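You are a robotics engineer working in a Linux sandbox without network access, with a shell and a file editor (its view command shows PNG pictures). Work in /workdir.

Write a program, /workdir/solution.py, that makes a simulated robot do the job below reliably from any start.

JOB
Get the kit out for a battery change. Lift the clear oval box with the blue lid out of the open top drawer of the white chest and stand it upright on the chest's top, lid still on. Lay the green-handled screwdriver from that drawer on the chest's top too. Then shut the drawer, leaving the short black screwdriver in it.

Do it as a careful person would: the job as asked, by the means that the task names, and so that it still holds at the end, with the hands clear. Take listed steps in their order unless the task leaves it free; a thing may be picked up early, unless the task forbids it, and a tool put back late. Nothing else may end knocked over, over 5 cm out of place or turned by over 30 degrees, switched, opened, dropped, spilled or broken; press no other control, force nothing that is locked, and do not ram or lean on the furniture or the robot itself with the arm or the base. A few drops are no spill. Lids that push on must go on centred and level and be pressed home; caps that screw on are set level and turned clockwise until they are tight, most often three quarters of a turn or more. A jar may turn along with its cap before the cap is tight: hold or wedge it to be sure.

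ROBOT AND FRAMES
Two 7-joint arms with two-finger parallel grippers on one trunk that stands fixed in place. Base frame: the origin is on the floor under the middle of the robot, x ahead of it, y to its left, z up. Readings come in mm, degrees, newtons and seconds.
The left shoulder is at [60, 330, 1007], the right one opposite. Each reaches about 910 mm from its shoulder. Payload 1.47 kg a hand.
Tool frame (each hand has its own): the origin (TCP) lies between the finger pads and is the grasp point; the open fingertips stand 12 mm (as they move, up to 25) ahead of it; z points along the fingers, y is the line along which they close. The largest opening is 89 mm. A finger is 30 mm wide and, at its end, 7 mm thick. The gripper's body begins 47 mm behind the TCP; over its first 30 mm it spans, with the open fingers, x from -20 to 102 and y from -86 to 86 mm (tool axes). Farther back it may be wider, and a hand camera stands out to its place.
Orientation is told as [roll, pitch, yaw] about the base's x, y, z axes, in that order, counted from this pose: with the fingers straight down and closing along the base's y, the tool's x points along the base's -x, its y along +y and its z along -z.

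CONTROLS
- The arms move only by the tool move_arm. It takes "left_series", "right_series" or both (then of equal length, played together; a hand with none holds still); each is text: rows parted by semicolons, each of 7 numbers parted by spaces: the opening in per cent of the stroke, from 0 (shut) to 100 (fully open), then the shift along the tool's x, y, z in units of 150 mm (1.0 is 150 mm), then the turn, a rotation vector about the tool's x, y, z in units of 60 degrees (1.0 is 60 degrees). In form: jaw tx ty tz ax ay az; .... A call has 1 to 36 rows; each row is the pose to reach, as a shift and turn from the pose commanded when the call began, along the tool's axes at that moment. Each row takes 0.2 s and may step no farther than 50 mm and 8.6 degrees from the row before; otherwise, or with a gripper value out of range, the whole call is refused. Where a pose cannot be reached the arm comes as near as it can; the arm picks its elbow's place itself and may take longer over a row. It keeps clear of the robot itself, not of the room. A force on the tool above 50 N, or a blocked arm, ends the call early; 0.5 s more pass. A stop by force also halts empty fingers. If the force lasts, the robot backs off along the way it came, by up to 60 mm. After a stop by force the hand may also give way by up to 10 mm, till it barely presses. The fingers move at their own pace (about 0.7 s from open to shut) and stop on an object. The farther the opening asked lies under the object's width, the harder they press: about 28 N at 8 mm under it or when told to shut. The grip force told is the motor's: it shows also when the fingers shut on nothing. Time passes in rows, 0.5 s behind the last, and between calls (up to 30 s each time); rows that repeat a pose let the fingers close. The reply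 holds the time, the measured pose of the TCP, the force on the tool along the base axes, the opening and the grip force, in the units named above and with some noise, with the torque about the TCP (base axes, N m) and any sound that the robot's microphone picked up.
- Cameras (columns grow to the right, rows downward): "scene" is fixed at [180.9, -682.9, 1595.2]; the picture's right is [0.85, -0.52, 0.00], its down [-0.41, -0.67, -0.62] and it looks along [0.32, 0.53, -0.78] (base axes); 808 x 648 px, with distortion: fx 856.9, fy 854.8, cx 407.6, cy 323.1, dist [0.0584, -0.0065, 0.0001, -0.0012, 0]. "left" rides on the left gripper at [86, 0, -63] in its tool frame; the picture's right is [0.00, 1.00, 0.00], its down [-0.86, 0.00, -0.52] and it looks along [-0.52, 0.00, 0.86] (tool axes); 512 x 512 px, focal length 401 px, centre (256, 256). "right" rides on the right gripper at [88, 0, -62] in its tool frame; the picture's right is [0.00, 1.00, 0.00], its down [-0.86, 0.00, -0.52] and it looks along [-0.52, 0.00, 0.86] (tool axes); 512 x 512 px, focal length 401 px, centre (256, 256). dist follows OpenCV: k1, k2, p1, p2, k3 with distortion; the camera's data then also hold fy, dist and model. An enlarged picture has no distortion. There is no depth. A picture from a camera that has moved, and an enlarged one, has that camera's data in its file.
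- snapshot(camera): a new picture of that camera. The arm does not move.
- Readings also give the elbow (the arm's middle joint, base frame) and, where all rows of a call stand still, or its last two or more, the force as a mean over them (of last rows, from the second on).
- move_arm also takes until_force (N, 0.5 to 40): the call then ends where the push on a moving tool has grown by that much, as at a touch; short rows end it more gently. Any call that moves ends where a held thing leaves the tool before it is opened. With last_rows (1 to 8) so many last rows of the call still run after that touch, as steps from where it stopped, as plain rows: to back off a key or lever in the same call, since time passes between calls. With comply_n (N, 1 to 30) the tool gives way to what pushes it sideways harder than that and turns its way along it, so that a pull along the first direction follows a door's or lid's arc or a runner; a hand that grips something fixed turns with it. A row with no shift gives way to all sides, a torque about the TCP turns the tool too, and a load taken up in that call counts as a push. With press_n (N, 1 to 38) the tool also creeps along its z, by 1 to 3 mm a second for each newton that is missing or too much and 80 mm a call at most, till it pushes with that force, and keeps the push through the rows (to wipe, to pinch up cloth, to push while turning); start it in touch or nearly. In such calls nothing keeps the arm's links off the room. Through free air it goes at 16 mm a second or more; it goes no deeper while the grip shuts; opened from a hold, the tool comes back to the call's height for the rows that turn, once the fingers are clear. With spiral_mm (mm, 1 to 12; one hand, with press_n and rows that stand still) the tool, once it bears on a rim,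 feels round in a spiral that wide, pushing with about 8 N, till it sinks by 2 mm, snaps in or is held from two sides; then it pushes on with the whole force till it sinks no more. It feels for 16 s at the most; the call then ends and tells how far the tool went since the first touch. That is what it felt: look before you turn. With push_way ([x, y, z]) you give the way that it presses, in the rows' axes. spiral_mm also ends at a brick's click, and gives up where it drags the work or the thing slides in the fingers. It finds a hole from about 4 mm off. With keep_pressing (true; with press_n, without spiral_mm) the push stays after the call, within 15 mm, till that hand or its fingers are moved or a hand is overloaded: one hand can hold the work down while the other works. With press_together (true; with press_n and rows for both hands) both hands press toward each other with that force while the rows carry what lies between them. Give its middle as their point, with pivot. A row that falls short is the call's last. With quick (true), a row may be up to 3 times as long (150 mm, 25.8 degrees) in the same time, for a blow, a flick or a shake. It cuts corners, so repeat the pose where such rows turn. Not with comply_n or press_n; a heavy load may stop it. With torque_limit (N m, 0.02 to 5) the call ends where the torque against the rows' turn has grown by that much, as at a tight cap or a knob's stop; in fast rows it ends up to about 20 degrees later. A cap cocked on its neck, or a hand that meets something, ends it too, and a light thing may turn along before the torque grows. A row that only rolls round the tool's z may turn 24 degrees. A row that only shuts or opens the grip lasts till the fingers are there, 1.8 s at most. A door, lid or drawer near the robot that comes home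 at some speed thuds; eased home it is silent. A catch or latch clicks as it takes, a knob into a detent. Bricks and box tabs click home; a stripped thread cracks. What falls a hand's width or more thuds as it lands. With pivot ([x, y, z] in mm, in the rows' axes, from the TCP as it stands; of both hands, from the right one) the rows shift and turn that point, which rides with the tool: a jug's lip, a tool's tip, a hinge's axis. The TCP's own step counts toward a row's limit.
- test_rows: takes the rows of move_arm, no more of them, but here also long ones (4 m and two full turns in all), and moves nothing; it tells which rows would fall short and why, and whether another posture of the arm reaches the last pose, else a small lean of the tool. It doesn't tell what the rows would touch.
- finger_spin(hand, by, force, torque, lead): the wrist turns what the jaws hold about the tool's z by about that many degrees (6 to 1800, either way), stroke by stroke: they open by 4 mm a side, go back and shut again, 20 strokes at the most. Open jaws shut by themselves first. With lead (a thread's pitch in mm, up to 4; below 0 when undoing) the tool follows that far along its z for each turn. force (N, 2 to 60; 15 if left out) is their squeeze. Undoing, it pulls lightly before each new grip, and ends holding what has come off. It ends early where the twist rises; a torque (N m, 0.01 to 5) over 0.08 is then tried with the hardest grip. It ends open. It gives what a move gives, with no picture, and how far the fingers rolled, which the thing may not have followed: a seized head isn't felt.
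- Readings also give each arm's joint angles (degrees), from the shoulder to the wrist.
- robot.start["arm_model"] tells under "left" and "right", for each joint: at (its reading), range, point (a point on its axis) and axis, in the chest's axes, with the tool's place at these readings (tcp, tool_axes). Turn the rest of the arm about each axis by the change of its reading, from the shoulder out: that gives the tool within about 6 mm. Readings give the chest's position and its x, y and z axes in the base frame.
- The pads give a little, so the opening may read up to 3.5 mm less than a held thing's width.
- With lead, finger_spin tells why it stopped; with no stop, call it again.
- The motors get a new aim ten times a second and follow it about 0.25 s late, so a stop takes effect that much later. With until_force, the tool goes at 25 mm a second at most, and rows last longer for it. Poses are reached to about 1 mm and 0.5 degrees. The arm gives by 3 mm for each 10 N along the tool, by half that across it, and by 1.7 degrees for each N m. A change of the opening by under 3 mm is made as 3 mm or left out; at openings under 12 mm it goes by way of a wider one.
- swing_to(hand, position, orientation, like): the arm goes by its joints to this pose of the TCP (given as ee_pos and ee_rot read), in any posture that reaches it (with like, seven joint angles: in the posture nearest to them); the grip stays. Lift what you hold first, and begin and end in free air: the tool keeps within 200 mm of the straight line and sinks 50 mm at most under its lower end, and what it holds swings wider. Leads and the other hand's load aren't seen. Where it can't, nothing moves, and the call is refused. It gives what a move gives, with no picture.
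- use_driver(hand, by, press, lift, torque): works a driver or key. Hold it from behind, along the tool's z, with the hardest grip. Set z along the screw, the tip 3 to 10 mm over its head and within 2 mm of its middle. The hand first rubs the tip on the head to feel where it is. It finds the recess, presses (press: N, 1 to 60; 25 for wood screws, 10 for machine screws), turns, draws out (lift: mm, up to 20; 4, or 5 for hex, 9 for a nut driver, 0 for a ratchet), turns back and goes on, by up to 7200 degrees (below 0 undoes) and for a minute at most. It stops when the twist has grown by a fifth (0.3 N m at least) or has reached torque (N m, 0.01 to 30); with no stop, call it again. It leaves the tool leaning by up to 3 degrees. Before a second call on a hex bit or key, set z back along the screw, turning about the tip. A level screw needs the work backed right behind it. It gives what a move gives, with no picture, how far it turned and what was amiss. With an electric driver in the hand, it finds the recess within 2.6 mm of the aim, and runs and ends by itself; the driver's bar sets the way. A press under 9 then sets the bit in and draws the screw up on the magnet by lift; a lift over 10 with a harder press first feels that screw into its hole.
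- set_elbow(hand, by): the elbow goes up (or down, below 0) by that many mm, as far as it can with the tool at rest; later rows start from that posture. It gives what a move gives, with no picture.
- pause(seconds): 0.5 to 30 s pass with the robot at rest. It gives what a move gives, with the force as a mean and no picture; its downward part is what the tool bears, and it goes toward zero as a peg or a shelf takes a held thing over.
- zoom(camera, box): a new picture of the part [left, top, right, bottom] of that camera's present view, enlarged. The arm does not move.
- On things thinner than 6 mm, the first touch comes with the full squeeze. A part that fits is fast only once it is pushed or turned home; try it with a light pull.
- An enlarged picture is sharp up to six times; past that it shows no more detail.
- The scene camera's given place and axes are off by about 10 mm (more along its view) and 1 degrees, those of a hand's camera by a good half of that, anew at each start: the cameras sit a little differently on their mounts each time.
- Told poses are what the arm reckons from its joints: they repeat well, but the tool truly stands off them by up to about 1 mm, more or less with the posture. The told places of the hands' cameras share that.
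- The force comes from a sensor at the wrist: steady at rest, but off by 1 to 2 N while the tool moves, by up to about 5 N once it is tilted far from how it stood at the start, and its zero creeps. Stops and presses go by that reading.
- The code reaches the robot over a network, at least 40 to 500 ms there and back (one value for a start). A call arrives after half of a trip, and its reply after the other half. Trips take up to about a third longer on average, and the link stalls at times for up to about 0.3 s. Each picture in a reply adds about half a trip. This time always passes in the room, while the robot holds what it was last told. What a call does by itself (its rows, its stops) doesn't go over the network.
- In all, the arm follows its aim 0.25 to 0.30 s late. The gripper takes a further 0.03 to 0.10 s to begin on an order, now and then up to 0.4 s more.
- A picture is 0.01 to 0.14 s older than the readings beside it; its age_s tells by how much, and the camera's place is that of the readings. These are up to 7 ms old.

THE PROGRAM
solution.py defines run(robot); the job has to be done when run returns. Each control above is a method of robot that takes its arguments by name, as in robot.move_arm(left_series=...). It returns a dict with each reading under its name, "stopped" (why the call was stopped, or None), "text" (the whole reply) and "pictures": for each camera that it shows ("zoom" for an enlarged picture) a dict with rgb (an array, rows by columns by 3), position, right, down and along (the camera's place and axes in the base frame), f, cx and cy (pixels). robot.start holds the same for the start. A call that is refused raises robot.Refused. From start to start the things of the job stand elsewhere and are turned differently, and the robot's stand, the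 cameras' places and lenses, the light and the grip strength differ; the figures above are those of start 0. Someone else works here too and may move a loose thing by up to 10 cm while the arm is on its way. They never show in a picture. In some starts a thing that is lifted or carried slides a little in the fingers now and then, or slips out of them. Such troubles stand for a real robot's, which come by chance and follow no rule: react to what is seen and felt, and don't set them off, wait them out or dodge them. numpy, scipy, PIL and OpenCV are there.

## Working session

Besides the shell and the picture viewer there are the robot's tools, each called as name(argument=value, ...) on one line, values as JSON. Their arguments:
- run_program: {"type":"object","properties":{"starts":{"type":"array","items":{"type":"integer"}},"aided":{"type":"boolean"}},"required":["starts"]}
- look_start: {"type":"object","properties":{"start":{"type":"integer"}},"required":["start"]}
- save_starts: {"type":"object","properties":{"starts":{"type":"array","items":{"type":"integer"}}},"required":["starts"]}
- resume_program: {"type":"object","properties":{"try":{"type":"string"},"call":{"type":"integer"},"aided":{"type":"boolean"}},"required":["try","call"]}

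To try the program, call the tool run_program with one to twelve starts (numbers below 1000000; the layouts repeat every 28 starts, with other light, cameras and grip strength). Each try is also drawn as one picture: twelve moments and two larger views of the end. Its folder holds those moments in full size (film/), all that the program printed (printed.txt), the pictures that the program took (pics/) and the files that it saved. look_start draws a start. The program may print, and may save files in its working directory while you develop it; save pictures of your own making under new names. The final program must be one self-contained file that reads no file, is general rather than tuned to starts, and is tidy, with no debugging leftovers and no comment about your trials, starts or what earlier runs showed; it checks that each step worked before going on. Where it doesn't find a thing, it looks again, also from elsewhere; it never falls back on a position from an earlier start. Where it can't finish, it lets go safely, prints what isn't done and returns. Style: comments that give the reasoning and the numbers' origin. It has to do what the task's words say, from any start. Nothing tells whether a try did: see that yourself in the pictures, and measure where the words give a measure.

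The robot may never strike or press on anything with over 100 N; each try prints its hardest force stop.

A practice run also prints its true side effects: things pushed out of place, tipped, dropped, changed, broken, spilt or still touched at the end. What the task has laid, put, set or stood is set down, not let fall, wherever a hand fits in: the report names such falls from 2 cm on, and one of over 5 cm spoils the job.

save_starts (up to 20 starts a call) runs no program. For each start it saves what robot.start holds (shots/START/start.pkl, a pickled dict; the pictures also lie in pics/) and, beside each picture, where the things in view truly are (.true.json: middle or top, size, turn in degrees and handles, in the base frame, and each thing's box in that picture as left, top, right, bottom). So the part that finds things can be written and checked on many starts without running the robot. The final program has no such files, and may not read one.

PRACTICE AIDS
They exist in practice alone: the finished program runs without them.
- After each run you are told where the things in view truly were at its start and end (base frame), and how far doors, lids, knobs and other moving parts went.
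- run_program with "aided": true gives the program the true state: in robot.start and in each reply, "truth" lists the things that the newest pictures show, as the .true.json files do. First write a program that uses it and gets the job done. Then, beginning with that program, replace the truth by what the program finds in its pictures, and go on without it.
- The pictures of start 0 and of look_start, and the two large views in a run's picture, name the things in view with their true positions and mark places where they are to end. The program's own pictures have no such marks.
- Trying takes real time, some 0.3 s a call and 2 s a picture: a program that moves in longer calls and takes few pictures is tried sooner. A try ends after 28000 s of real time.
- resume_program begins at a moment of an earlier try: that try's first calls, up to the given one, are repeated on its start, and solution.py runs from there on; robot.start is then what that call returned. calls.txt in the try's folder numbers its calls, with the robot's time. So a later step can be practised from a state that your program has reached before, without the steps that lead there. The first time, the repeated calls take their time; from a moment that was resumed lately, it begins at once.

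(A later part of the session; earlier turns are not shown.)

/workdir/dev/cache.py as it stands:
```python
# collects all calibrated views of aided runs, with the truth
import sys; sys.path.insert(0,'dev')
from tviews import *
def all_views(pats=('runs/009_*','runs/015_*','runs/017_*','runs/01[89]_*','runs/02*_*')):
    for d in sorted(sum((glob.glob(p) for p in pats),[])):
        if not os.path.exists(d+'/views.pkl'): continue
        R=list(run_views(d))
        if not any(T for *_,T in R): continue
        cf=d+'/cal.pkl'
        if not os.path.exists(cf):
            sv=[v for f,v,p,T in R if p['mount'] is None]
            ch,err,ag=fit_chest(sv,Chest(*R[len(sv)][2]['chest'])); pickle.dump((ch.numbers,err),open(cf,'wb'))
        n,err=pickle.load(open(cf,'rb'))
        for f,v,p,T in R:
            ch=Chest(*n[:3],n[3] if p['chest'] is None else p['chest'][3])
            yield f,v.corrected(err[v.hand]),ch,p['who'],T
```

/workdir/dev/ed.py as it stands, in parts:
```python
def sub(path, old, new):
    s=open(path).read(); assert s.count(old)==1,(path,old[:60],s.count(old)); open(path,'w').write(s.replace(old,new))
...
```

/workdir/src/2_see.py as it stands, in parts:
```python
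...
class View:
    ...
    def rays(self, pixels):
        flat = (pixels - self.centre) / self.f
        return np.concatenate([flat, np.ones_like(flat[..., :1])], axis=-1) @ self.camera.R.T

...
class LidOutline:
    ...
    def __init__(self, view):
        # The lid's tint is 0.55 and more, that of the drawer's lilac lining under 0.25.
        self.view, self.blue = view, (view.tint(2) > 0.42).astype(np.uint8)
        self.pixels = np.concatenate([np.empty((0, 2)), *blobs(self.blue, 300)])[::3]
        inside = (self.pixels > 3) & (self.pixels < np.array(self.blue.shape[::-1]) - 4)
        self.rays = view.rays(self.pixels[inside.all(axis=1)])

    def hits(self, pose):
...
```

```bash
cd /workdir && cat dev/t16.py && cat build.sh && cat dev/wrap.py && ls runs | tail -30
```

```text
# after-grip looks: the tool's pose tells where the box is
import sys; sys.path.insert(0,'dev')
from tviews import *
ims=[]; E={'before':[],'after':[]}; miss={'before':0,'after':0}; rng=np.random.default_rng(1)
for d in sorted(glob.glob('runs/01[5789]_*')+glob.glob('runs/02[2-9]_*')):
    if not os.path.exists(d+'/views.pkl') or '018_start127' in d: continue
    R=list(run_views(d))
    for (f0,v0,p0,_),(f,v,p,T) in zip(R,R[1:]):
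        if not('take' in p['who'] and 'take' in p0['who'] and 540<v.tool.p[2]<550 and v.tool.R[2,2]<-0.999): continue
        v=v.corrected(p['mount']); v0=v0.corrected(p['mount']); o=LidOutline(v); side=np.sign(o.pixels[:,0].mean()-256)
        side=np.sign(o.blue[:,256:].sum()*1.0-o.blue[:,:256].sum())
        e=Pose(v.tool.world([0,side*46.5,0]),turn(UP*heading_of(v.tool.R[:,0]))).at_height(425)
        e=fit_lid([LidOutline(v0)],e)
        for st,w,ff in (('before',v0,f0),('after',v,f)):
            g=e if st=='after' else e@Pose([*rng.normal(0,4,2),0],turn(UP*rng.normal(0,2)))
            s=see_box([w],None,g)
            if not s: miss[st]+=1; continue
            x=np.append(e.local(s.p)[:2],wrap(heading_of(s.R[:,0])-heading_of(e.R[:,0]),180)); E[st].append(x)
            if np.abs(x).max()>5:
                print(st,ff,x); im=np.clip(w.rgb*1.6,0,255).astype(np.uint8).copy(); oo=LidOutline(w)
                for q in w.project(w.camera.p+oo.rays*100): cv2.circle(im,(int(q[0]),int(q[1])),1,(255,255,0),-1)
                for pose,c in((e,(0,255,0)),(s,(255,0,0))):
                    for q in w.project(pose.world(Box.outline[1::2])): cv2.circle(im,(int(q[0]),int(q[1])),3,c,-1)
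                ims.append(im)
for k,e in E.items(): e=np.array(e); print(k,len(e),'miss',miss[k],'mean',e.mean(0),'sd',e.std(0),'max',np.abs(e).max(0))
if ims: sheet(ims[-8:],'/tmp/a.png',4,size=350)
#!/bin/sh
# build.sh [extra files]: joins the sources (and any development add-ons) into solution.py
cd /workdir; cat src/[1-6]_*.py "$@" > solution.py; python3 -m py_compile solution.py


# ---- development wrapper (not part of the final file)
import pickle as _pickle, time as _time, traceback as _tb
np.set_printoptions(precision=1, suppress=True, linewidth=200)
_LOG = []
_VIEWS = []
_JOB = []
def _log(*a): _LOG.append(' '.join(str(x) for x in a))
class _Spy:
    def __init__(s, r): s._r = r; s.start = r.start; s.Refused = r.Refused; s.n = 0
    def __getattr__(s, name):
        f = getattr(s._r, name)
        def g(**k):
            rep = f(**k); s.n += 1
            who = '/'.join(x.name for x in _tb.extract_stack()[-6:-1] if x.name not in ('call', 'move', 'run', '_run'))
            h = k.get('hand') or k.get('camera') or ('left' if 'left_series' in k else 'right')
            if name == 'snapshot':
                _VIEWS.append((h, s.n, dict(rep['pictures'][h], who=who, mount={a.name: a.mount_error for a in _JOB[0].arms}[h] if _JOB else None, chest=_JOB[0].planner.chest.numbers if _JOB else None), rep.get('truth')))
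                _log(s.n, who, h, [(t['name'][:5], t['centre'], t['yaw'], t['tilt']) for t in rep.get('truth', []) if t['name'][:5] in ('blue ', 'cross')])
            elif 't' in rep:
                extra = {a: b for a, b in rep.items() if a not in s.start and a != 'truth' and 'allow' not in a and 'mean force' not in a and not a.startswith('stopped')}
                _log(s.n, 't', rep['t'], who, h, rep[h + '_ee_pos'], rep[h + '_ee_rot'], 'F', rep[h + '_wrist_force'], 'w', rep[h + '_gripper_width'], rep[h + '_gripper_force'],
                     np.round(rep[h + '_joint angles']).astype(int), (rep['stopped'] or '').replace('the force on the tool changed by as much as was asked; the commanded pose now lies on the row\'s line, as far along as the tool got', 'TOUCH')[:200], extra or '')
                if (extra and 'shut_drawer' not in who) or (rep['stopped'] and 'as was asked' not in rep['stopped']): print(s.n, rep['t'], who, (rep['stopped'] or '')[:220], extra or '')
            return rep
        return g
def _trace(cls, name, fmt):
    f = getattr(cls, name)
    def g(*a, **k):
        t = _time.time(); r = f(*a, **k); _log('  >>', name, fmt(r, *a), '(%.1fs)' % (_time.time() - t)); return r
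    setattr(cls, name, g)
def _p(p): return p and f'{p.p} {heading_of(p.R[:, 0]):.1f}'
_trace(Job, 'survey', lambda r, j: _JOB.append(j) or (j.planner.chest.numbers, [a.mount_error for a in j.arms]))
_trace(Job, 'locate', lambda r, j, k: (k.name, _p(r)))
_trace(Job, 'look_closer', lambda r, *a: _p(r))
_trace(Planner, 'plan_transfer', lambda r, pl, *a: r and (r.approach.arm.name, round(float(r.cost)), r.grip.cost, round(float(r.approach.room)), r.grip.taking.p, r.grip.taking.R[:, 2], _p(pl.chest.frame.inverse() @ r.setting @ r.grip.setting.inverse())))
_trace(Planner, 'plan_rake', lambda r, pl, p: r and (r[0].arm.name, round(float(r[0].room)), p.local(r[1].p), (p.R.T @ r[1].R).round(2).tolist()))
_run = run
def run(robot):
    try: _run(_Spy(robot))
    finally:
        open('log.txt', 'w').write('\n'.join(_LOG) + '\n')
        _pickle.dump([(h, n, {k: v for k, v in p.items() if k != 'rgb'}, t) for h, n, p, t in _VIEWS], open('views.pkl', 'wb'))
020_start21
020_start22
020_start23
020_start24
020_start25
020_start26
020_start27
022_start20
022_start23
023_start20
024_start1
024_start14
024_start17
024_start22
024_start23
024_start26
024_start3
024_start5
025_start44
025_start45
025_start46
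025_start47
025_start48
025_start49
025_start50
025_start51
025_start52
025_start53
025_start54
025_start55
```

```bash
cd /workdir && cat src/3*.py src/4*.py src/5*.py
```

```text
# -------------------------------------------------------------------- arms

def tip_reach(opening):
    """How far the fingertips stand ahead of the TCP: each finger swings on a 55 mm link."""
    return np.sqrt(55 ** 2 - (opening / 2 - 9) ** 2) - 30


def frame_points(sections):
    """Points on a body given by its rectangular sections (z, x from, x to, y from, y to)."""
    points = []
    for near, far in zip(sections, sections[1:]):
        for z, x0, x1, y0, y1 in np.linspace(near, far, int(abs(far[0] - near[0]) / 12) + 2):
            points += itertools.product((x0, x1), np.linspace(y0, y1, 2 + int((y1 - y0) / 30)), [z])
    return np.unique(points, axis=0)


@functools.cache
def hand_points(opening):
    """The hand's outline in tool axes, as measured in the other hand's pictures."""
    pad, tip = opening / 2, tip_reach(opening)
    openings = (0, 29, 53, 89)
    knuckle_y = np.interp(opening, openings, (52, 65, 75, 86))
    knuckle_z = np.interp(opening, openings, (-39, -45, -52, -68))
    finger = frame_points([(tip, -16, 16, pad, pad + 7), (tip - 12, -16, 16, pad, pad + 14),
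                           (tip - 40, -16, 16, pad, pad + 19),
                           (knuckle_z, -8, 8, knuckle_y - 10, knuckle_y),
                           (knuckle_z - 20, -8, 8, 42, 55)])
    body = frame_points([(-46, -22, 22, -52, 52), (-140, -30, 30, -46, 46)])
    back = frame_points([(-80, -58, -30, -17, 17), (-120, -58, -30, -17, 17)])
    camera = frame_points([(-63, 92, 100, -14, 14), (-82, 72, 110, -14, 14),
                           (-100, 60, 86, -14, 14)])
    return np.vstack([finger, finger * [1, -1, 1], body, back, camera])


class Arm:
    """One arm: a model of it, its latest readings and its moves."""

    def __init__(self, robot, name, readings):
        self.robot, self.name, self.readings = robot, name, readings
        self.side = 1 if name == "left" else -1
        self.opening = JAW_STROKE
        self.mount_error = np.zeros(6)
        model = robot.start["arm_model"][name]
        trunk = Pose(robot.start["chest position"], np.transpose(robot.start["chest axes"]))
        self.zero, self.limits = np.array(model["at"]), np.array(model["range"])
        self.points = trunk.world(model["point"])
        self.axes = unit(np.array(model["axis"]) @ trunk.R.T)
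        self.tool = trunk @ Pose(model["tcp"], np.transpose(model["tool_axes"]))
        self.shoulder = self.points[0]
        view = View(name, robot.start["pictures"][name], self.pose)
        self.camera = view.tool.inverse() @ view.camera

    @property
    def pose(self):
        angles = Rotation.from_euler("xyz", self.readings[self.name + "_ee_rot"], degrees=True)
        return Pose(self.readings[self.name + "_ee_pos"], angles.as_matrix() @ FINGERS_DOWN)

    @property
    def joints(self):
        return np.array(self.readings[self.name + "_joint angles"])

    @property
    def width(self):
        return self.readings[self.name + "_gripper_width"]

    @property
    def holds(self):
        return self.opening == 0 and self.width > 2

    def forward(self, joints):
        """The tool's pose, and each joint's point and axis."""
        link, points, axes = Pose(np.zeros(3), np.eye(3)), [], []
        for point, axis, angle in zip(self.points, self.axes, joints - self.zero):
            points.append(link.world(point))
            axes.append(link.R @ axis)
            R = link.R @ turn(axis * angle)
            link = Pose(points[-1] - R @ point, R)
        return link @ self.tool, np.array(points), np.array(axes)

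    def solve(self, pose, joints):
        """The joints that reach the pose with the least motion, as the arm picks them, or None."""
        lever = 300         # so many mm weigh as much as a radian
        for _ in range(25):
            tool, points, axes = self.forward(joints)
            error = np.append((pose.p - tool.p) / lever, cv2.Rodrigues(pose.R @ tool.R.T)[0])
            if length(error) < 0.002:
                return joints
            jacobian = np.vstack([np.cross(axes, tool.p - points).T / lever, axes.T])
            change = jacobian.T @ np.linalg.solve(jacobian @ jacobian.T + 0.001 * np.eye(6), error)
            joints = joints + np.degrees(change) * min(1, 0.4 / np.abs(change).max())
        return None

    def at_ease(self, joints):
        """Off the joints' ends, where the arm throws its elbow about, and not quite stretched."""
        return (joints is not None and joints[3] > 36       # the elbow is straight at 23
                and (np.abs(joints[:, None] - self.limits) > 7).all()
                and (self.limits[:, 0] < joints).all() and (joints < self.limits[:, 1]).all())

    def slack(self, pose):
        """How much farther the arm could reach: a quick test before solving.

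        The wrist is 247 behind the TCP and 76 to one side; from there to
        the shoulder the arm spans 649, and 643 while it is at ease.
        """
        x, y, z = pose.local(self.shoulder).T
        return 643 - np.hypot(np.hypot(x, y) - 76, z + 247)

    def posture(self, pose):
        """Joints for the pose with the elbow up, or None."""
        joints = np.array([0, 15, 0, 120, 0, 45, 0.0])
        joints[0] = heading_of(pose.world(-247 * UP) - self.shoulder) * self.axes[0, 2]
        tool, _, axes = self.forward(joints)
        joints[6] = turn_vector(pose.R @ tool.R.T) @ axes[6]
        joints = self.solve(pose, joints)
        if joints is not None:
            joints[6] = wrap(joints[6])
        return joints if self.at_ease(joints) else None

    def link_balls(self, joints):
        """Middles and radii of balls that cover the arm from the elbow on; the last is the hand."""
        tool, points, _ = self.forward(joints)
        wrist = tool.world([-250 * UP, -200 * UP, -150 * UP, (20, 0, -60)])
        return (np.vstack([np.linspace(points[3], points[4], 5), wrist]),
                np.array([95, 95, 90, 85, 85, 52, 52, 56, 100]))

    def call(self, control, **arguments):
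        """Run a control and keep its readings; gives why it stopped early, or None."""
        try:
            reply = control(**arguments)
        except self.robot.Refused as refusal:
            raise Setback(f"the {self.name} arm refused a move: {refusal}") from None
        self.readings.update(reply)
        return reply["stopped"]

    def move(self, poses, **options):
        """Go through the poses, 0.2 s for each; gives why the move stopped early, or None."""
        for first in range(0, len(poses), 36):
            origin = self.pose.inverse()
            steps = [origin @ pose for pose in poses[first:first + 36]]
            rows = [[100 * self.opening / JAW_STROKE, *(step.p / 150), *(turn_vector(step.R) / 60)]
                    for step in steps]
            series = "; ".join(" ".join(f"{number:.5f}" for number in row) for row in rows)
            stopped = self.call(self.robot.move_arm, **{self.name + "_series": series}, **options)
            if stopped:
                return stopped
        return None

    def go(self, *corners, step=20, degrees=6.0, **options):
        """Go through the corners in straight lines, and make sure of arriving."""
        stopped = self.move(polyline([self.pose, *corners], step, degrees), **options)
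        if stopped or length(self.pose.p - corners[-1].p) > 8:
            raise Setback(f"the {self.name} hand didn't arrive: {stopped or 'it fell short'}")

    def creep(self, *corners):
        """Go slowly between the boards, ready to stop at a touch."""
        self.go(*corners, step=5, until_force=8)

    def touch(self, way, force, step=1.0):
        """Feel along the way; gives whether something was met.

        A stop comes 0.3 s late: at 1 mm a row, that adds 5 N at most along the tool.
        """
        start = self.pose
        return bool(self.move(line(start, start.shifted(way), step), until_force=force))

    def lower(self, z, force, step=1.5):
        return self.touch(UP * (z - self.pose.p[2]), force, step)

    def set_jaws(self, opening):
        self.opening = opening
        self.move([self.pose] * 3)

    def swing(self, pose, joints):
        angles = Rotation.from_matrix(pose.R @ FINGERS_DOWN).as_euler("xyz", degrees=True)
        stopped = self.call(self.robot.swing_to, hand=self.name, position=pose.p.tolist(),
                            orientation=angles.tolist(), like=joints.tolist())
        if stopped:
            raise Setback(f"the {self.name} arm's swing was stopped: {stopped}")

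    def look(self):
        picture = self.robot.snapshot(camera=self.name)["pictures"][self.name]
        return View(self.name, picture, self.pose).corrected(self.mount_error)

    def open_look(self):
        """A look with the fingers out of the way."""
        if self.opening != JAW_STROKE:
            self.set_jaws(JAW_STROKE)
        return self.look()


# -------------------------------------------------------------- the things

# The hand's pose in a thing's frame as it takes it and as it sets it down.
# The lower the cost, the better the hold.
Grip = namedtuple("Grip", "cost taking setting")


class Box:
    name = "the oval box"
    see = staticmethod(see_box)
    rest = 0                # height of its frame over what it rests on
    period = 180            # it looks the same after half a turn
    opening = 32            # leaves 12 mm on each side of the rim
    held = (3.5, 11)        # jaw widths that mean that the rim is held
    depth_doubt = 9         # of the rim's height: a screwdriver's shaft may lie unseen under it
    best_place = (50, -70)  # on the top, in the chest's frame
    margins = (20, 70)      # from the top's edges: the least, and plenty
    berth = 35              # from the boards as it rises; more would take it over its neighbours
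    outline = np.array([(end * (LID_STRAIGHT + LID_RADIUS * np.cos(a)), LID_RADIUS * np.sin(a), z)
                        for end in (-1, 1) for a in np.linspace(-np.pi / 2, np.pi / 2, 9)
                        for z in (0, BOX_HEIGHT)])

    @staticmethod
    def distance(points):
        half = BOX_HEIGHT / 2
        return np.maximum(outside_oval(points), np.abs(points[..., 2] - half) - half)

    @staticmethod
    def grips():
        """One fingertip stands on the sunken lid; the other comes from outside the rim."""
        tip = Pose(-UP * tip_reach(Box.opening), np.eye(3))
        for along, side, half in itertools.product((0, -12, 12, -24, 24), (-1, 1), (0, 180)):
            pinch = (along, side * (LID_RADIUS - RIM_WIDTH / 2), BOX_HEIGHT - RIM_HEIGHT)
            upright = turn(UP * half) @ FINGERS_DOWN
            # The box hangs about 4 degrees askew; leaning the hand as much levels it.
            leaning = turn(-X * side * 4) @ upright
            yield Grip(3 * abs(along), Pose(pinch, upright) @ tip, Pose(pinch, leaning) @ tip)


class Driver:
    name = "the green screwdriver"
    see = staticmethod(see_driver)
    rest = HANDLE_RADIUS
    period = 360
    opening = 30            # leaves 6 mm on each side; wider, the knuckles meet the drawer's walls
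    held = (11, 22)
    depth_doubt = 3.5       # any higher, and the pads would barely pass the handle's middle
    best_place = (40, 120)
    margins = (30, 90)
    berth = 90
    outline = np.array([(x, y, -HANDLE_RADIUS) for x in np.linspace(-HANDLE_HALF, TIP_AT, 8)
                        for y in (-HANDLE_RADIUS, HANDLE_RADIUS)])

    @staticmethod
    def distance(points):
        nearest = np.clip(points[..., :1], -HANDLE_HALF, TIP_AT) * X
        return length(points - nearest) - HANDLE_RADIUS

    @staticmethod
    def grips():
        """Across the handle, best by the neck, where it balances; leaning if a board is near."""
        def hand(along, half, lean, roll):
            R = turn(X * roll) @ turn(Y * lean) @ turn(UP * half) @ FINGERS_DOWN
            corner = -X * np.sign(R[2, 0]) * min(abs(lean) / 3, 12)     # the part that reaches down
            pose = Pose(X * along, R) @ Pose(-corner - UP * tip_reach(Driver.opening), np.eye(3))
            sink = pose.world(hand_points(Driver.opening))[:, 2].min() + HANDLE_RADIUS
            way = turn(X * roll) @ UP
            return pose.shifted(-way * sink / way[2])                   # till a fingertip touches

        for along, half, lean, roll in itertools.product(
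                (10, -5, 26, -22), (0, 180), range(-36, 37, 12), range(-15, 16, 5)):
            yield Grip(abs(along - 10) + abs(lean) + 0.5 * roll ** 2,
                       hand(along, half, lean, roll), hand(along, half, lean, 0))


# ---------------------------------------------------------------- planning

TRAVEL_Z = 800      # a swing may sink by 50 and still clear the box on the chest's top
NEAR = 28           # the last look is taken from this far short of the grip
LIFT = 28           # clears a screwdriver below, and the overhang of the top above
LEAST_ROOM = 4      # between hand and boards: the error of a place that is seen
HEADROOM = 32       # things are carried low over the top, so that one that slips doesn't fall far

# way: the hand's poses from free air to NEAR short of its work. entry and joints: the
# arm's joints in free air and at the work. room: the hand's least clearance.
Approach = namedtuple("Approach", "arm opening way entry joints room")
# way: the hand's poses from just off the drawer's floor to over the setting on the top.
Transfer = namedtuple("Transfer", "cost grip approach way setting")


def park_pose(arm):
    """Near its shoulder, out of the other arm's way, the camera toward the work."""
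    return Pose((320, arm.side * 270, 900), turn(UP * -55 * arm.side) @ FINGERS_DOWN)


def edge_on(point, toward, lean, spin, leading=-UP):
    """The shut hand, leaning toward a side, with its fingertips' leading edge on a point."""
    R = turn(UP * heading_of(toward)) @ turn(Y * lean) @ turn(UP * spin) @ FINGERS_DOWN
    edges = (np.array([16 * X, -16 * X, 7 * Y, -7 * Y]) + tip_reach(0) * UP) @ R.T
    return Pose(point - edges[np.argmax(edges @ leading)], R)


class Planner:
    """What is known of the room, and the moves that it allows."""

    def __init__(self, arms):
        self.arms = arms
        self.chest = None
        self.things = {}        # where each was last seen
        self.parked = {arm: arm.link_balls(arm.posture(park_pose(arm))) for arm in arms}

    def clearance(self, points, ignore=None):
        """The points' least distance from the chest, the walls and the things."""
        chest = self.chest
        blocks = np.vstack([chest.boards(), chest.fittings()])
        return min(outside_blocks(chest.frame.local(points), blocks).min(),
                   chest.from_walls(points).min() - 10,
                   *(kind.distance(pose.local(points)).min() - 5
                     for kind, pose in self.things.items() if kind is not ignore))

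    def hand_clearance(self, poses, opening, ignore=None):
        points = hand_points(opening)
        return min(self.clearance(pose.world(points), ignore) for pose in poses)

    def links_clear(self, arm, joints):
        middles, radii = arm.link_balls(joints)
        others, other_radii = next(balls for a, balls in self.parked.items() if a is not arm)
        chest = self.chest
        room = np.minimum(chest.from_walls(middles) - 15,
                          outside_blocks(chest.frame.local(middles), chest.boards()))
        # Against the furniture, the hand is tested by its true outline instead.
        return ((room > radii)[:-1].all()
                and (length(middles[:, None] - others) > radii[:, None] + other_radii).all())

    def follow(self, arm, joints, corners):
        """The joints after straight moves through the corners, or None if the arm can't."""
        for pose in polyline(corners, 40, 12):
            joints = arm.solve(pose, joints)
            if not (arm.at_ease(joints) and self.links_clear(arm, joints)):
                return None
        return joints

    def swing_clear(self, arm, start, end):
        between = np.linspace(start, end, 2 + int(np.abs(end - start).max() / 10))[1:]
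        return (all(self.links_clear(arm, joints) for joints in between)
                and self.hand_clearance([arm.forward(j)[0] for j in between], JAW_STROKE) > 10)

    def entry(self, arm, pose):
        """Joints for a pose in free air that the arm can swing to from its park, or None."""
        joints = arm.posture(pose) if arm.slack(pose) > 0 else None
        if joints is not None and self.swing_clear(arm, arm.posture(park_pose(arm)), joints):
            return joints
        return None

    def viewpoints(self, arm, target):
        """Poses whose camera looks down at the target, from opposite sides in turn."""
        outward = heading_of(target - arm.shoulder)
        tilt = lean_of(arm.camera)
        for aside, slant in zip((90, -90, 35, -35, 150, 60, -60), (14, 14, 25, 25, 5, 35, 35)):
            R = turn(UP * (outward - arm.side * aside)) @ FINGERS_DOWN @ turn(Y * (tilt - slant))
            along = R @ arm.camera.R[:, 2]
            pose = Pose(target - R @ arm.camera.p, R)
            # From 430 mm off, the picture takes in the whole drawer.
            pose = pose.shifted(along * min(-430, (TRAVEL_Z - pose.p[2]) / along[2]))
            joints = self.entry(arm, pose)
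            if joints is not None:
                yield pose, joints

    def edge_margin(self, kind, pose):
        """How far the whole thing lies inside the edges of the chest's top."""
        local = self.chest.frame.local(pose.world(kind.outline))
        return ([TOP_X, TOP_Y] - np.abs(local[:, :2])).min()

    def into_the_open(self, kind, pose):
        """The shift that takes a thing in the drawer out from under the top and off the walls."""
        if pose.p[2] > TRAY_Z[1]:
            return np.zeros(3)
        chest = self.chest
        local = chest.frame.local(pose.world(kind.outline))[:, :2]
        least = np.array([TOP_X, -TRAY_Y]) - local.min(axis=0)
        most = np.array([TRAY_X[1] + chest.out, TRAY_Y]) - local.max(axis=0)
        room = np.minimum((most - least) / 2, kind.berth)
        return chest.frame.R[:, :2] @ np.clip(0, least + room, most - room)

    def places(self, kind, pose):
        """Free places on the top: for each turn of the thing, its poses there and their costs."""
        frame = self.chest.frame
        spots = grid(np.arange(-147, TOP_X, 10), np.arange(-200, 201, 20), TOP_Z + kind.rest)
        spots = spots.reshape(-1, 3)
        for angle in range(0, 360, 15):
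            R = turn(UP * angle)
            outlines = spots[:, None] + kind.outline @ R.T
            margin = ([TOP_X, TOP_Y] - np.abs(outlines[..., :2])).min(axis=(1, 2))
            gap = np.full(len(spots), np.inf)
            for other, at in self.things.items():
                if other is not kind:
                    distances = other.distance(at.local(frame.world(outlines)))
                    gap = np.minimum(gap, distances.min(axis=1))
            spin = wrap(heading_of(frame.R @ R[:, 0]) - heading_of(pose.R[:, 0]))
            # Each keeps to its own end of the top, so that the arms reach a place for both.
            cost = (np.maximum(kind.margins[1] - margin, 0) + np.maximum(60 - gap, 0)
                    + (abs(spin) + length(spots[:, :2] - kind.best_place)) / 6)
            free = (margin >= kind.margins[0]) & (gap > 35)
            if abs(spin) < 165 and free.any():
                yield spin, frame @ Pose(spots[free], R), cost[free]

    def settings(self, arm, joints, grip, places):
        """The hand's poses at the places that seem within reach from there, best first."""
        hand, _, axes = arm.forward(joints)
        found = []
        for spin, poses, costs in places:
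            hands = poses @ grip.setting
            slack = arm.slack(hands)
            sweep = heading_of((hands.p - arm.shoulder).T) - heading_of(hand.p - arm.shoulder)
            roll = joints[6] + np.sign(axes[6, 2]) * (spin - sweep)
            found += [(costs[i] + max(20 - slack[i], 0), spin, Pose(hands.p[i], hands.R))
                      for i in np.flatnonzero((slack > 0) & (np.abs(roll) < 175))]
        offered = []
        for cost, spin, setting in sorted(found, key=lambda entry: entry[0]):
            # What is close to a pose that didn't do won't do either.
            if all(length(setting.p - p) + abs(spin - s) > 40 for s, p in offered):
                offered.append((spin, setting.p))
                yield cost, setting

    def approach(self, arm, kind, opening, working, aside):
        """The way from free air to a working pose, coming down that far aside of it, or None."""
        near = working.shifted(-NEAR * working.R[:, 2])
        way = [near.shifted(aside).at_height(TRAVEL_Z), near.shifted(aside + 10 * UP), near]
        # The fingertips are meant to touch down, so the hand is tested short of that.
        if (arm.slack(working) < 0
                or self.hand_clearance([working.shifted(5 * UP)], opening, kind) < LEAST_ROOM):
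            return None
        room = self.hand_clearance(polyline([*way, working.shifted(15 * UP)], 12), opening, kind)
        entry = self.entry(arm, way[0]) if room >= LEAST_ROOM else None
        joints = None if entry is None else self.follow(arm, entry, [*way, working])
        return None if joints is None else Approach(arm, opening, way, entry, joints, room)

    def plan_with(self, arm, kind, pose, grip, places):
        """The best transfer with that arm and grip, or None."""
        taking, aside = pose @ grip.taking, self.into_the_open(kind, pose)
        approach = self.approach(arm, kind, kind.opening, taking, aside)
        if not approach:
            return None
        lift = [taking.shifted(LIFT * UP), taking.shifted(LIFT * UP + aside)]
        # A thing that leans is righted as it rises.
        righted = Pose(lift[-1].p, turn(UP * heading_of(pose.R[:, 0])) @ grip.taking.R)
        clear = righted.at_height(TOP_Z + kind.rest + HEADROOM + grip.taking.p[2])
        room = self.hand_clearance(polyline([*lift, clear], 12), kind.opening, kind)
        joints = self.follow(arm, approach.joints, [taking, *lift, clear])
        if room < LEAST_ROOM or joints is None:
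            return None
        best, hold_cost = None, grip.cost + 4 * max(14 - min(room, approach.room), 0)
        for place_cost, setting in itertools.islice(self.settings(arm, joints, grip, places), 12):
            # Where the box bars the low way, the screwdriver goes over it.
            for rise in (0, BOX_HEIGHT - 10):
                cost = hold_cost + place_cost + rise / 2
                if best and best.cost <= cost:
                    continue
                raised, over = clear.shifted(rise * UP), setting.shifted((HEADROOM + rise) * UP)
                path = [raised, over, setting.shifted(15 * UP), setting.at_height(TRAVEL_Z)]
                load = [hand @ grip.setting.inverse() for hand in line(raised, over, 15)]
                if (self.clearance(np.vstack([at.world(kind.outline) for at in load]), kind) > 8
                        and self.hand_clearance(polyline(path, 15), kind.opening, kind) > 8
                        and self.follow(arm, joints, [clear, *path]) is not None):
                    best = Transfer(cost, grip, approach, [*lift, raised, over], setting)
        return best

    def plan_transfer(self, kind, pose, grips):
        """The best way to bring the thing onto the top, or None."""
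        places, best = list(self.places(kind, pose)), None
        for grip in sorted(grips, key=lambda grip: grip.cost):
            # A worse hold is worth no more than half of what it might gain otherwise.
            if best and grip.cost > (best.cost + best.grip.cost) / 2:
                break
            for arm in self.arms:
                plan = self.plan_with(arm, kind, pose, grip, places)
                if plan and (not best or plan.cost < best.cost):
                    best = plan
        return best

    def plan_rake(self, pose):
        """An approach, the pose that hooks the screwdriver's handle and the pull; or None."""
        across = pose.R[:, 1] * np.sign((self.chest.drawer_middle() - pose.p) @ pose.R[:, 1])
        aside, pull = self.into_the_open(Driver, pose), 45 * across
        for beyond, lean, along, quarter, arm in itertools.product(
                (14, 7, 0, -5), (15, 28, 40), (0, -25, 30), (0, 90, 180, 270), self.arms):
            # The fingertips' edge goes behind the handle or, for want of room, onto it.
            height = np.sqrt(max(HANDLE_RADIUS ** 2 - beyond ** 2, 0))
            hook = edge_on(pose.world((along, 0, height)) - beyond * across, across, lean, quarter)
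            approach = self.approach(arm, Driver, 0, hook, aside)
            if not approach:
                continue
            path = [hook, hook.shifted(pull), hook.shifted(pull + LIFT * UP), approach.way[1]]
            if (self.hand_clearance(polyline(path, 12), 0, Driver) >= LEAST_ROOM
                    and self.follow(arm, approach.joints, path) is not None):
                return approach, hook, pull
        return None

    def pushes(self):
        """Approaches to the drawer's front, each with the hand's pose when that is home."""
        frame = self.chest.frame
        outward = frame.R[:, 0]
        afterwards = copy.copy(self)
        afterwards.chest = self.chest.with_drawer(0)
        for half, lean, y, arm in itertools.product(
                (180, 0), (20, 30, 45), (0, 50, -50, 100, -100, 150, -140), self.arms):
            # The fingertips meet the front between its handle and its upper edge.
            spot = frame.world((TOP_X, y, FRONT_Z[1] - 40))
            home = edge_on(spot, outward, lean, half, leading=-outward)
            before, away = home.shifted(outward * (self.chest.out + 15)), home.shifted(outward * 60)
            approach = self.approach(arm, None, 0, before, np.zeros(3))
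            path = [before, home.shifted(-12 * outward), away, away.at_height(TRAVEL_Z)]
            if (approach and afterwards.hand_clearance([home.shifted(10 * outward)], 0) > 8
                    and self.follow(arm, approach.joints, path) is not None):
                yield approach, home
```

```bash
cd /workdir && cat src/6*.py
```

```text
# ----------------------------------------------------------------- the job

GOOD_FIT = 0.75     # share of the chest's edges; shade and glare hide up to a fifth of them
MOST_TRIES = 10     # for each thing


class Job:
    def __init__(self, robot):
        readings = dict(robot.start)
        self.arms = [Arm(robot, name, readings) for name in ("left", "right")]
        self.planner = Planner(self.arms)
        self.active = None      # the arm that is out of its park, if any

    def swing(self, arm, pose, joints):
        """Bring a hand to a pose in free air; only one arm is out at a time."""
        if self.active is not arm or not self.planner.swing_clear(arm, arm.joints, joints):
            self.park()
        self.active = arm
        arm.swing(pose, joints)

    def park(self):
        arm = self.active
        if arm:
            arm.swing(park_pose(arm), arm.posture(park_pose(arm)))
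            self.active = None

    def withdraw(self):
        """Take the empty hand up into free air, out from under the top if need be."""
        arm = self.active
        if not arm or arm.pose.p[2] > TRAVEL_Z - 10:
            return
        pose = arm.pose
        back = pose.shifted(-NEAR * pose.R[:, 2])
        inward = (self.planner.chest.drawer_middle() - pose.p) * [1, 1, 0]
        corners = [back.shifted(share * inward) for share in (0, 0.25, 0.5, 0.75)]
        ways = [[back, corner, corner.at_height(TRAVEL_Z)] for corner in corners]
        # The first way that has room enough, or else the one that has most.
        way = max(ways, key=lambda way: min(
            self.planner.hand_clearance(polyline(way, 15), arm.opening), LEAST_ROOM))
        arm.go(back, step=6)
        arm.go(*way[1:], step=12)

    def attempt(self, action, *arguments):
        """Try the action and take the hand clear; gives whether it worked."""
        try:
            action(*arguments)
            return True
        except Setback as setback:
            print(f"Setback: {setback}.")
            return False
        finally:
            self.withdraw()

    def views(self, targets, arms):
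        """Pictures of the targets, each from a new side."""
        for arm in arms:
            sides = [self.planner.viewpoints(arm, target) for target in targets]
            for viewpoint in filter(None, itertools.chain(*itertools.zip_longest(*sides))):
                if self.attempt(self.swing, arm, *viewpoint):
                    yield arm.open_look()

    def find_chest(self):
        """Look round from near the shoulders till the chest is made out; gives the pictures."""
        for arm in self.arms:
            # Nothing is known of the room yet, so the hand is drawn in before it swings.
            arm.move(line(arm.pose, Pose((340, arm.side * 190, 900), arm.pose.R), 25))
            self.active = arm
            self.park()
        views = [arm.look() for arm in self.arms]
        headings = [-25, 25, 60]
        while True:
            self.planner.chest, _, agreement = fit_chest(views, search_chest(views))
            if agreement > GOOD_FIT:
                return views
            if not headings:
                raise Setback("the chest isn't seen from any side")
            heading = headings.pop(0)
            for arm in self.arms:
                parked = park_pose(arm)
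                turned = turn(UP * heading * arm.side) @ parked.R
                arm.go(Pose(parked.p + [40, -70 * arm.side, 40], turned))
                views.append(arm.look())
                arm.go(parked)

    def survey(self):
        """Find the chest's exact place, and the errors of the cameras' mounts."""
        planner, views = self.planner, self.find_chest()
        # Views from opposite sides part a camera's error from the chest's place.
        sources = [self.views([planner.chest.drawer_middle()], [arm]) for arm in self.arms[::-1]]
        for _ in range(3):
            for source in sources:
                views += itertools.islice(source, 2)
            chest, errors, agreement = fit_chest(views, planner.chest)
            if agreement > GOOD_FIT:
                planner.chest = chest
                for arm in self.arms:
                    arm.mount_error = errors[arm.name]
                return
        raise Setback("the pictures don't agree on the chest's place")

    def locate(self, kind):
        """Look for the thing, from ever new sides till it is seen."""
        planner = self.planner
        targets = [planner.chest.drawer_middle(), planner.chest.frame.world([60, 0, TOP_Z + 40])]
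        last = planner.things.get(kind)
        if last and last.p[2] > TRAY_Z[1]:
            targets.reverse()
        here = [self.active.open_look()] if self.active else []
        arms = sorted(self.arms, key=lambda arm: arm is not self.active)
        views = []
        for view in itertools.chain(here, self.views(targets, arms)):
            views.append(view)
            pose = kind.see(views, planner.chest)
            if pose:
                planner.things[kind] = pose
                return pose
        raise Setback(f"{kind.name} isn't seen from any side")

    def on_top(self, kind, pose):
        """Whether it rests on the top, inside its edges by three times a look's error."""
        return (abs(pose.p[2] - kind.rest - TOP_Z) < 8 and lean_of(pose) < 10
                and self.planner.edge_margin(kind, pose) > 12)

    def look_closer(self, arm, kind, pose):
        """The thing's pose by a look from close by, or None if that doesn't make it out."""
        seen = kind.see([arm.look()], self.planner.chest, expected=pose)
        if not seen:
            return None
        shift = (seen.p - pose.p) * [1, 1, 0]
        spin = wrap(heading_of(seen.R[:, 0]) - heading_of(pose.R[:, 0]), 180)
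        if length(shift) > 15 or abs(spin) > 10:    # well over the error of a look
            self.planner.things[kind] = seen
            raise Setback(f"{kind.name} has moved")
        return Pose(pose.p + shift, turn(UP * spin) @ pose.R)

    def come_near(self, approach):
        """Come down fast while the fingertips are above every board, then slowly."""
        arm, (entry, beside, near) = approach.arm, approach.way
        self.swing(arm, entry, approach.entry)
        arm.opening = approach.opening
        arm.go(beside.at_height(max(beside.p[2], TOP_Z) + 45), step=15)
        arm.creep(beside, near)

    def take(self, plan, kind, pose, seen_twice):
        """Grip it. A thing seen twice at one place needs no look from close by to confirm it."""
        arm = plan.approach.arm
        self.come_near(plan.approach)
        closer = self.look_closer(arm, kind, pose)
        if not closer and not seen_twice:
            raise Setback(f"{kind.name} isn't seen where it was")
        pose = closer or pose
        taking = pose @ plan.grip.taking
        down = taking.R[:, 2]
        arm.creep(taking.shifted(-NEAR * down), taking.shifted(-20 * down))
        # The rim is only 6 mm high and the handle's middle 9, so the depth is found by touch.
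        arm.touch((22.5 + kind.depth_doubt) * down, 4)
        off = abs((taking.p - arm.pose.p) @ down)
        if off > kind.depth_doubt:
            raise Setback(f"the fingers ended {off:.0f} mm off their depth at {kind.name}")
        arm.set_jaws(0)
        if not kind.held[0] < arm.width < kind.held[1]:
            raise Setback(f"the jaws shut to {arm.width:.0f} mm at {kind.name}")
        self.look_closer(arm, kind, pose)       # it may have been moved since the last look

    def carry(self, plan, kind):
        arm = plan.approach.arm
        arm.creep(*plan.way[:2])
        arm.go(*plan.way[2:], step=15, degrees=5)
        if not arm.holds:
            raise Setback(f"{kind.name} has slipped out")

    def set_down(self, plan, kind):
        """Lower it by touch, as it may have slid in the fingers."""
        arm, level = plan.approach.arm, plan.setting.p[2]
        met = arm.lower(level + 15, 4, step=4) or arm.lower(level - 10, 4)
        if arm.holds and arm.pose.p[2] > level + 6:
            met = arm.lower(level - 10, 9)      # it hangs askew: a firmer push levels it
        if not arm.holds:
            raise Setback(f"{kind.name} has slipped out")
        if not met or arm.pose.p[2] > level + 20:
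            raise Setback(f"{kind.name} didn't come to rest on the top")
        self.planner.things[kind] = arm.pose @ plan.grip.setting.inverse()

    def put_back(self, plan):
        """Retrace the way with what is still held, and set it down where it came from."""
        arm, lifted = plan.approach.arm, plan.way[0]
        if arm.pose.p[2] > lifted.p[2] - LIFT / 2:
            way = polyline(plan.way, 8, 3)
            reached = np.argmin([length(pose.p - arm.pose.p) for pose in way])
            arm.move(polyline([arm.pose, *way[reached::-1]], 9))
        arm.lower(lifted.p[2] - LIFT - 10, 4)

    def transfer(self, plan, kind, pose, seen_twice):
        arm = plan.approach.arm
        try:
            self.take(plan, kind, pose, seen_twice)
            self.carry(plan, kind)
            self.set_down(plan, kind)
        except Setback:
            if arm.holds:
                self.put_back(plan)
            raise
        finally:
            if arm.opening == 0:
                arm.set_jaws(kind.opening)

    def rake(self, approach, hook, pull):
        """Draw the screwdriver away from a board that leaves no room for the jaws."""
        arm = approach.arm
        self.come_near(approach)
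        arm.creep(hook.shifted(15 * UP))
        arm.lower(hook.p[2] - 6, 3)
        # A millimetre deeper gives about 3 N, for a hold on the handle's back.
        arm.move(line(arm.pose.shifted(-UP), arm.pose.shifted(pull - UP), 2), until_force=12)
        arm.creep(arm.pose.shifted(LIFT * UP), approach.way[1])

    def bring_out(self, kind):
        """Work at the thing till it has been set down on the top and is seen resting there."""
        grips, plan, pose, set_down = list(kind.grips()), None, None, True
        for tries in itertools.count():
            before, pose = pose, self.locate(kind)
            if set_down and self.on_top(kind, pose):
                return
            unmoved = bool(before) and length(pose.p - before.p) < 7
            if plan and unmoved:
                # Nothing has changed, so the same hold would fail in the same way.
                failed = plan.grip.taking.p
                grips = [grip._replace(cost=grip.cost + 50 * (length(grip.taking.p - failed) < 9))
                         for grip in grips]
            plan = self.planner.plan_transfer(kind, pose, grips)
            stuck = not plan and kind is Driver and pose.p[2] < TRAY_Z[1]
            rake = self.planner.plan_rake(pose) if stuck else None
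            if tries == MOST_TRIES or not (plan or rake):
                if not self.on_top(kind, pose):
                    raise Setback(f"no hand gets {kind.name} onto the top")
                print(f"Left where it fell on the top, without being set down: {kind.name}.")
                return
            if plan:
                set_down = self.attempt(self.transfer, plan, kind, pose, unmoved)
            else:
                self.attempt(self.rake, *rake)

    def push(self, approach, home):
        planner, arm = self.planner, approach.arm
        outward = planner.chest.frame.R[:, 0]
        self.come_near(approach)
        arm.creep(home.shifted(outward * (planner.chest.out + 15)))
        # A drawer may take 35 N; more than that is a jam, and isn't forced.
        jammed = arm.touch(min((home.p - arm.pose.p) @ outward + 22, 0) * outward, 40, step=4)
        shut = False
        for force in () if jammed else (10, 25, 38):
            # Its catch draws it in from 12 mm on. It is shut if the front
            # then stands firm, flush with the top within the fit's 5 mm.
            firm = arm.touch(-50 * outward, force, step=1.4)
            shut = firm and (arm.pose.p - home.p) @ outward < 5
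            if shut:
                break
        planner.chest = planner.chest.with_drawer(max((arm.pose.p - home.p) @ outward, 0))
        arm.move(line(arm.pose, arm.pose.shifted(50 * outward), 10))
        if not shut:
            raise Setback(f"the drawer stopped {planner.chest.out:.0f} mm short of home")

    def shut_drawer(self):
        plans = itertools.islice(self.planner.pushes(), 3)
        if not any(self.attempt(self.push, *plan) for plan in plans):
            raise Setback("no hand gets the drawer home")


def run(robot):
    job = Job(robot)
    steps = [("find the chest", job.survey),
             ("stand the box on the chest's top", lambda: job.bring_out(Box)),
             ("lay the green screwdriver on the top", lambda: job.bring_out(Driver)),
             ("see that the box still stands there", lambda: job.bring_out(Box)),
             ("shut the drawer", job.shut_drawer),
             ("see the box on the top at the end", lambda: job.bring_out(Box)),
             ("see the screwdriver on the top at the end", lambda: job.bring_out(Driver))]
    try:
        while steps:
            steps[0][1]()
            steps.pop(0)
        print("The box and the green screwdriver are on the chest's top, and the drawer is shut.")
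    except Setback as setback:
        print(f"Given up, as {setback}. Not done: {'; '.join(name for name, _ in steps)}.")
    try:
        job.withdraw()
        job.park()
    except Setback as setback:
        print(f"The hands may not be clear, as {setback}.")
```

View /tmp/a.png

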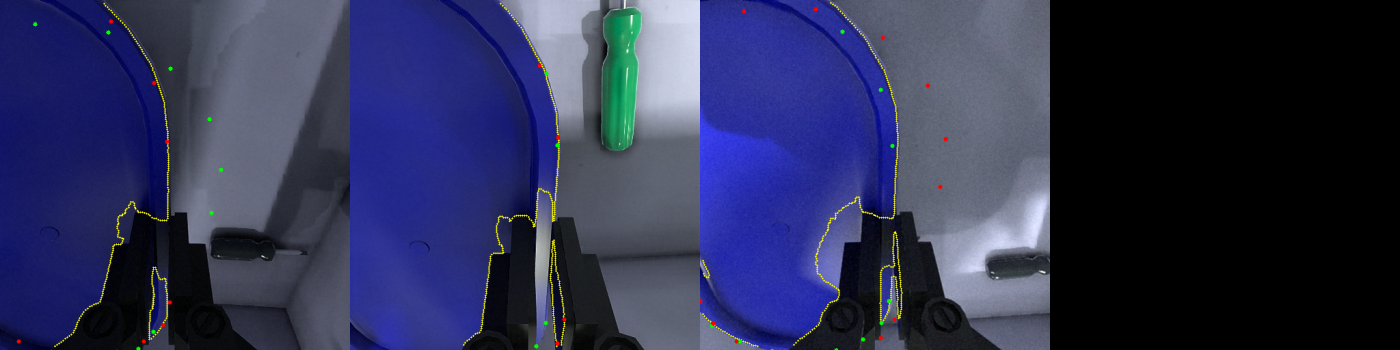

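```bash
cd /workdir && cat dev/ed.py dev/tviews.py dev/t10.py dev/t15.py && cp -r src src_bak4 && (time python3 dev/t16.py)
```

```text
def sub(path, old, new):
    s=open(path).read(); assert s.count(old)==1,(path,old[:60],s.count(old)); open(path,'w').write(s.replace(old,new))
def between(path, a, b, new):
    s=open(path).read(); i=s.index(a); j=s.index(b,i) if b else len(s); open(path,'w').write(s[:i]+new+s[j:])
B,S,A,T,P,J=['/workdir/src/'+f for f in ('1_base.py','2_see.py','3_arm.py','4_things.py','5_plan.py','6_job.py')]
import sys,time,os,re,ast; sys.path.insert(0,'.')
from tools import *
FW=float(os.environ.get('FW',2))
exec(''.join(open(f).read() for f in sorted(glob.glob('src/[1-6]_*.py'))))
np.set_printoptions(precision=1,suppress=True,linewidth=200)
def run_views(d):
    V=pickle.load(open(d+'/views.pkl','rb'))
    files=[f for f in sorted(glob.glob(d+'/pics/*.png')) if '/000_' not in f]
    poses=[(int(m[1]),m[2],Pose(ast.literal_eval(m[3]),Rotation.from_euler('xyz',ast.literal_eval(m[4]),degrees=True).as_matrix()@FINGERS_DOWN))
           for m in re.finditer(r'^(\d+) t \S+ \S+ (left|right) (\[.*?\]) (\[.*?\])',open(d+'/log.txt').read(),re.M)]
    for (h,n,p,t),f in zip(V,files):
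        p=dict(p,rgb=np.array(Image.open(f).convert('RGB')))
        yield f,View(h,p,[q for k,hh,q in poses if hh==h and k<n][-1]),p,{x['name']:x for x in t or []}
if __name__=='__main__':
  from collections import defaultdict
  E=defaultdict(list)
  for d in sys.argv[1:]:
    last={}; R=list(run_views(d)); sv=[v for f,v,p,T in R if p['mount'] is None]
    C=[T['drawer chest top']['top'] for f,v,p,T in R if 'drawer chest top' in T][0]
    ch,err,ag=fit_chest(sv,Chest(*R[len(sv)][2]['chest']+np.array([4,-4,0.3,0])))
    E['chest'].append(np.append(ch.numbers-[*C[:2],135,300],ag*100))
    for h in err:
        own=[v for v in sv if v.hand==h]; at,px=see_fingertips(own); E['tips'].append((own[0].corrected(err[h]).project(at)-px).ravel()); E['mount'].append(err[h])
    for f,v,p,T in R:
        for k in ('blue box lid','cross-head screwdriver','stubby flat screwdriver'):
            if k in T:
                c=np.array(T[k]['centre'])
                if k in last and length(c-last[k])>3 and abs(c[2]-last[k][2])<50: print('MOVED',f,k,last[k],c)
                last[k]=c
        v=v.corrected(err[v.hand])
        for kind,name in ((Box,'blue box lid'),(Driver,'cross-head screwdriver')):
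            s=kind.see(v,ch,'take' in p['who'])
            if not s: continue
            if name not in T:
                if 'survey' not in p['who']: print('FALSE?',f,kind.name,s.p)
                continue
            t=T[name]; tp=Pose(t['centre'],turn(UP*t['yaw']))@Pose(-46*X if kind is Driver else -96*UP,np.eye(3))
            e=np.append(v.tool.R.T@(s.p-tp.p),wrap(heading_of(s.R[:,0])-t['yaw'],kind.period))
            E[kind.name,'take' in p['who'],bool(tp.p[2]>550)].append(e)
            if np.abs(e).max()>6: print(f,kind.name,p['who'],e)
  for k,e in E.items(): e=np.array(e); print(k,len(e),'mean',e.mean(0),'sd',e.std(0),'max',np.abs(e).max(0))
# two-view box fit over the cached aided views
import sys; sys.path.insert(0,'dev')
from cache import *
from collections import Counter,defaultdict
C=Counter(); E=defaultdict(list); hist=[]; lastd=None; lastt=None; miss=[]
_f=fit_lid; FREE=[]
def fit_lid(o,g,*a):
    p=_f(o,g,*a)
    if a and len(o)>1 and all(x.agreement(p)>0.2 for x in o) and o[0].agreement(p)>0.6: FREE.append(p)
    return p
for f,v,ch,who,T in all_views(sys.argv[1:]):
    t=T.get('blue box lid'); d=f.split('/')[1]; g='take' in who
    if d!=lastd or (t and lastt and length(np.subtract(t['centre'],lastt['centre']))>2): hist=[]
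    lastd=d; lastt=t or lastt
    if g and (not t or v.tool.p[2]<500): continue
    exp=Pose([*np.add(t['centre'][:2],2),425 if t['centre'][2]<600 else 603],turn(UP*(t['yaw']+2))) if g else None
    if not g: hist.append(v)
    FREE.clear(); t0=time.time(); s=see_box([v] if g else hist[-4:],ch,exp); E['time'].append([time.time()-t0])
    if not t:
        if s and 'oval box' not in T: print('FALSE',f)
        continue
    lid=Pose(t['centre'],turn(UP*t['yaw'])).world(Box.outline[1::2]-96*UP)
    vis=(v.shows(v.project(lid))&ch.in_sight(lid,v.camera.p)).mean()
    C[g,t['tilt']>5,bool(vis>0.75),bool(s)]+=1
    if not s and (vis>0.75 or g) and t['tilt']<30: miss.append((f,g,len(hist)))
    if s:
        tilt=np.degrees(np.arccos(min(s.R[2,2],1)))
        e=np.append(s.world(96*UP)-t['centre'],[wrap(heading_of(s.R[:,0])-t['yaw'],180),tilt-t['tilt']])
        E[g,t['tilt']>5].append(e)
        if tilt>0.5 or t['tilt']>3 or np.abs(e).max()>6: print(f,who[-25:],'tilt',t['tilt'],e)
        if FREE:
            p=min(FREE,key=lambda p:length(p.p-s.p)); E['free',t['tilt']>5].append([p.world(96*UP)[2]-t['centre'][2],np.degrees(np.arccos(min(p.R[2,2],1)))-t['tilt']])
for k in sorted(C): print('glimpse,tilted,visible,seen',k,C[k])
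for k,e in E.items(): e=np.array(e); print(k,len(e),'mean',e.mean(0),'sd',e.std(0),'max',np.abs(e).max(0))
print(miss)
import sys; sys.path.insert(0,'dev')
from cache import *
from collections import defaultdict
E=defaultdict(list); rng=np.random.default_rng(0); ims=[]
for f,v,ch,who,T in all_views(['runs/009_*','runs/01[5789]_*','runs/022_*']):
    t=T.get('blue box lid')
    if 'take' not in who or not t or t['tilt']>3: continue
    z=425 if t['centre'][2]<600 else 603
    tp=Pose([*t['centre'][:2],z],turn(UP*t['yaw'])); l=tp.local(v.tool.p)
    if abs(abs(l[1])-47)>12 or abs(l[0])>35 or not 110<l[2]<160: continue
    stage='before' if l[2]>135 else 'after'; bad=False
    for k in range(4):
        exp=tp@Pose([*rng.normal(0,3,2),0],turn(UP*rng.normal(0,1.5)))
        s=see_box([v],ch,exp)
        if not s: E[stage,'miss'].append([1]); print('miss',stage,f); bad=True; continue
        e=np.append(tp.local(s.p)[:2],wrap(heading_of(s.R[:,0])-t['yaw'],180)); E[stage].append(e)
        if np.abs(e).max()>4: print(stage,f,e); bad=True
    if bad: ims.append(f)
for k,e in E.items(): e=np.array(e); print(k,len(e),'mean',e.mean(0),'sd',e.std(0),'max',np.abs(e).max(0))
if ims: sheet(ims[:12],'/tmp/a.png',4,gain=1.5,size=350)
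after runs/024_start26/pics/075_right.png [10.7  9.9 17.4]
after runs/025_start48/pics/036_right.png [-2.3 -4.4  5.3]
after runs/025_start54/pics/059_left.png [ -7.6 -11.7 -10.4]
before 57 miss 2 mean [0. 0. 0.] sd [0. 0. 0.] max [0. 0. 0.]
after 50 miss 9 mean [ 0.   0.3 -0.4] sd [2.1 2.9 3.4] max [10.7 11.7 17.4]/workdir/dev/t16.py:10: RuntimeWarning: Mean of empty slice.
  v=v.corrected(p['mount']); v0=v0.corrected(p['mount']); o=LidOutline(v); side=np.sign(o.pixels[:,0].mean()-256)
numpy/_core/_methods.py:144: RuntimeWarning: invalid value encountered in scalar divide
  ret = ret.dtype.type(ret / rcount)

real	0m21.036s
user	0m18.172s
sys	0m1.212s
```

```bash
cd /workdir && python3 - <<'E'
import sys; sys.path.insert(0,'dev')
from ed import *
sub(S,'''        inside = (self.pixels > 3) & (self.pixels < np.array(self.blue.shape[::-1]) - 4)
        self.rays = view.rays(self.pixels[inside.all(axis=1)])
''','''        # Neither the picture's border nor the slit between shut fingers shows the lid's edge.
        x, y = (self.pixels / self.blue.shape[::-1] - 0.5).T
        slit = (np.abs(x) < 0.13) & (y > 0.1)
        self.rays = view.rays(self.pixels[(np.maximum(np.abs(x), np.abs(y)) < 0.49) & ~slit])
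''')
E
python3 dev/t16.py 2>/dev/null; python3 dev/t15.py 2>/dev/null | tail -12
```

```text
after runs/015_start94/pics/035_right.png [ -0.2  19.1 -25.8]
after runs/015_start94/pics/078_right.png [  6.8 -22.   32.4]
after runs/017_start122/pics/034_right.png [  3.2  19.8 -25.5]
after runs/017_start125/pics/035_right.png [  4.2  21.4 -28.4]
after runs/017_start125/pics/060_right.png [  3.3  20.8 -27.6]
after runs/018_start122/pics/035_right.png [  2.8  19.  -25.4]
after runs/018_start125/pics/035_right.png [  4.2  20.9 -27.5]
after runs/024_start17/pics/036_right.png [  1.9 -20.2  24.3]
before 57 miss 2 mean [-0. -0.  0.] sd [0. 0. 0.] max [0. 0. 0.]
after 25 miss 34 mean [ 1.4  3.6 -4.7] sd [ 1.8 11.1 14.7] max [ 6.8 22.  32.4]
miss after runs/019_start123/pics/081_left.png
miss after runs/019_start124/pics/083_right.png
miss after runs/019_start124/pics/083_right.png
miss after runs/019_start124/pics/083_right.png
miss after runs/019_start124/pics/083_right.png
miss after runs/022_start20/pics/053_right.png
miss after runs/022_start20/pics/053_right.png
miss after runs/022_start20/pics/053_right.png
miss after runs/022_start20/pics/053_right.png
before 200 mean [-0.1 -0.6 -0.2] sd [2.1 1.4 0.6] max [9.1 3.1 1.9]
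after 68 mean [-1.  -7.7 -8. ] sd [ 2.9  9.8 15.8] max [ 7.3 20.7 31.5]
('after', 'miss') 76 mean [1.] sd [0.] max [1]
```

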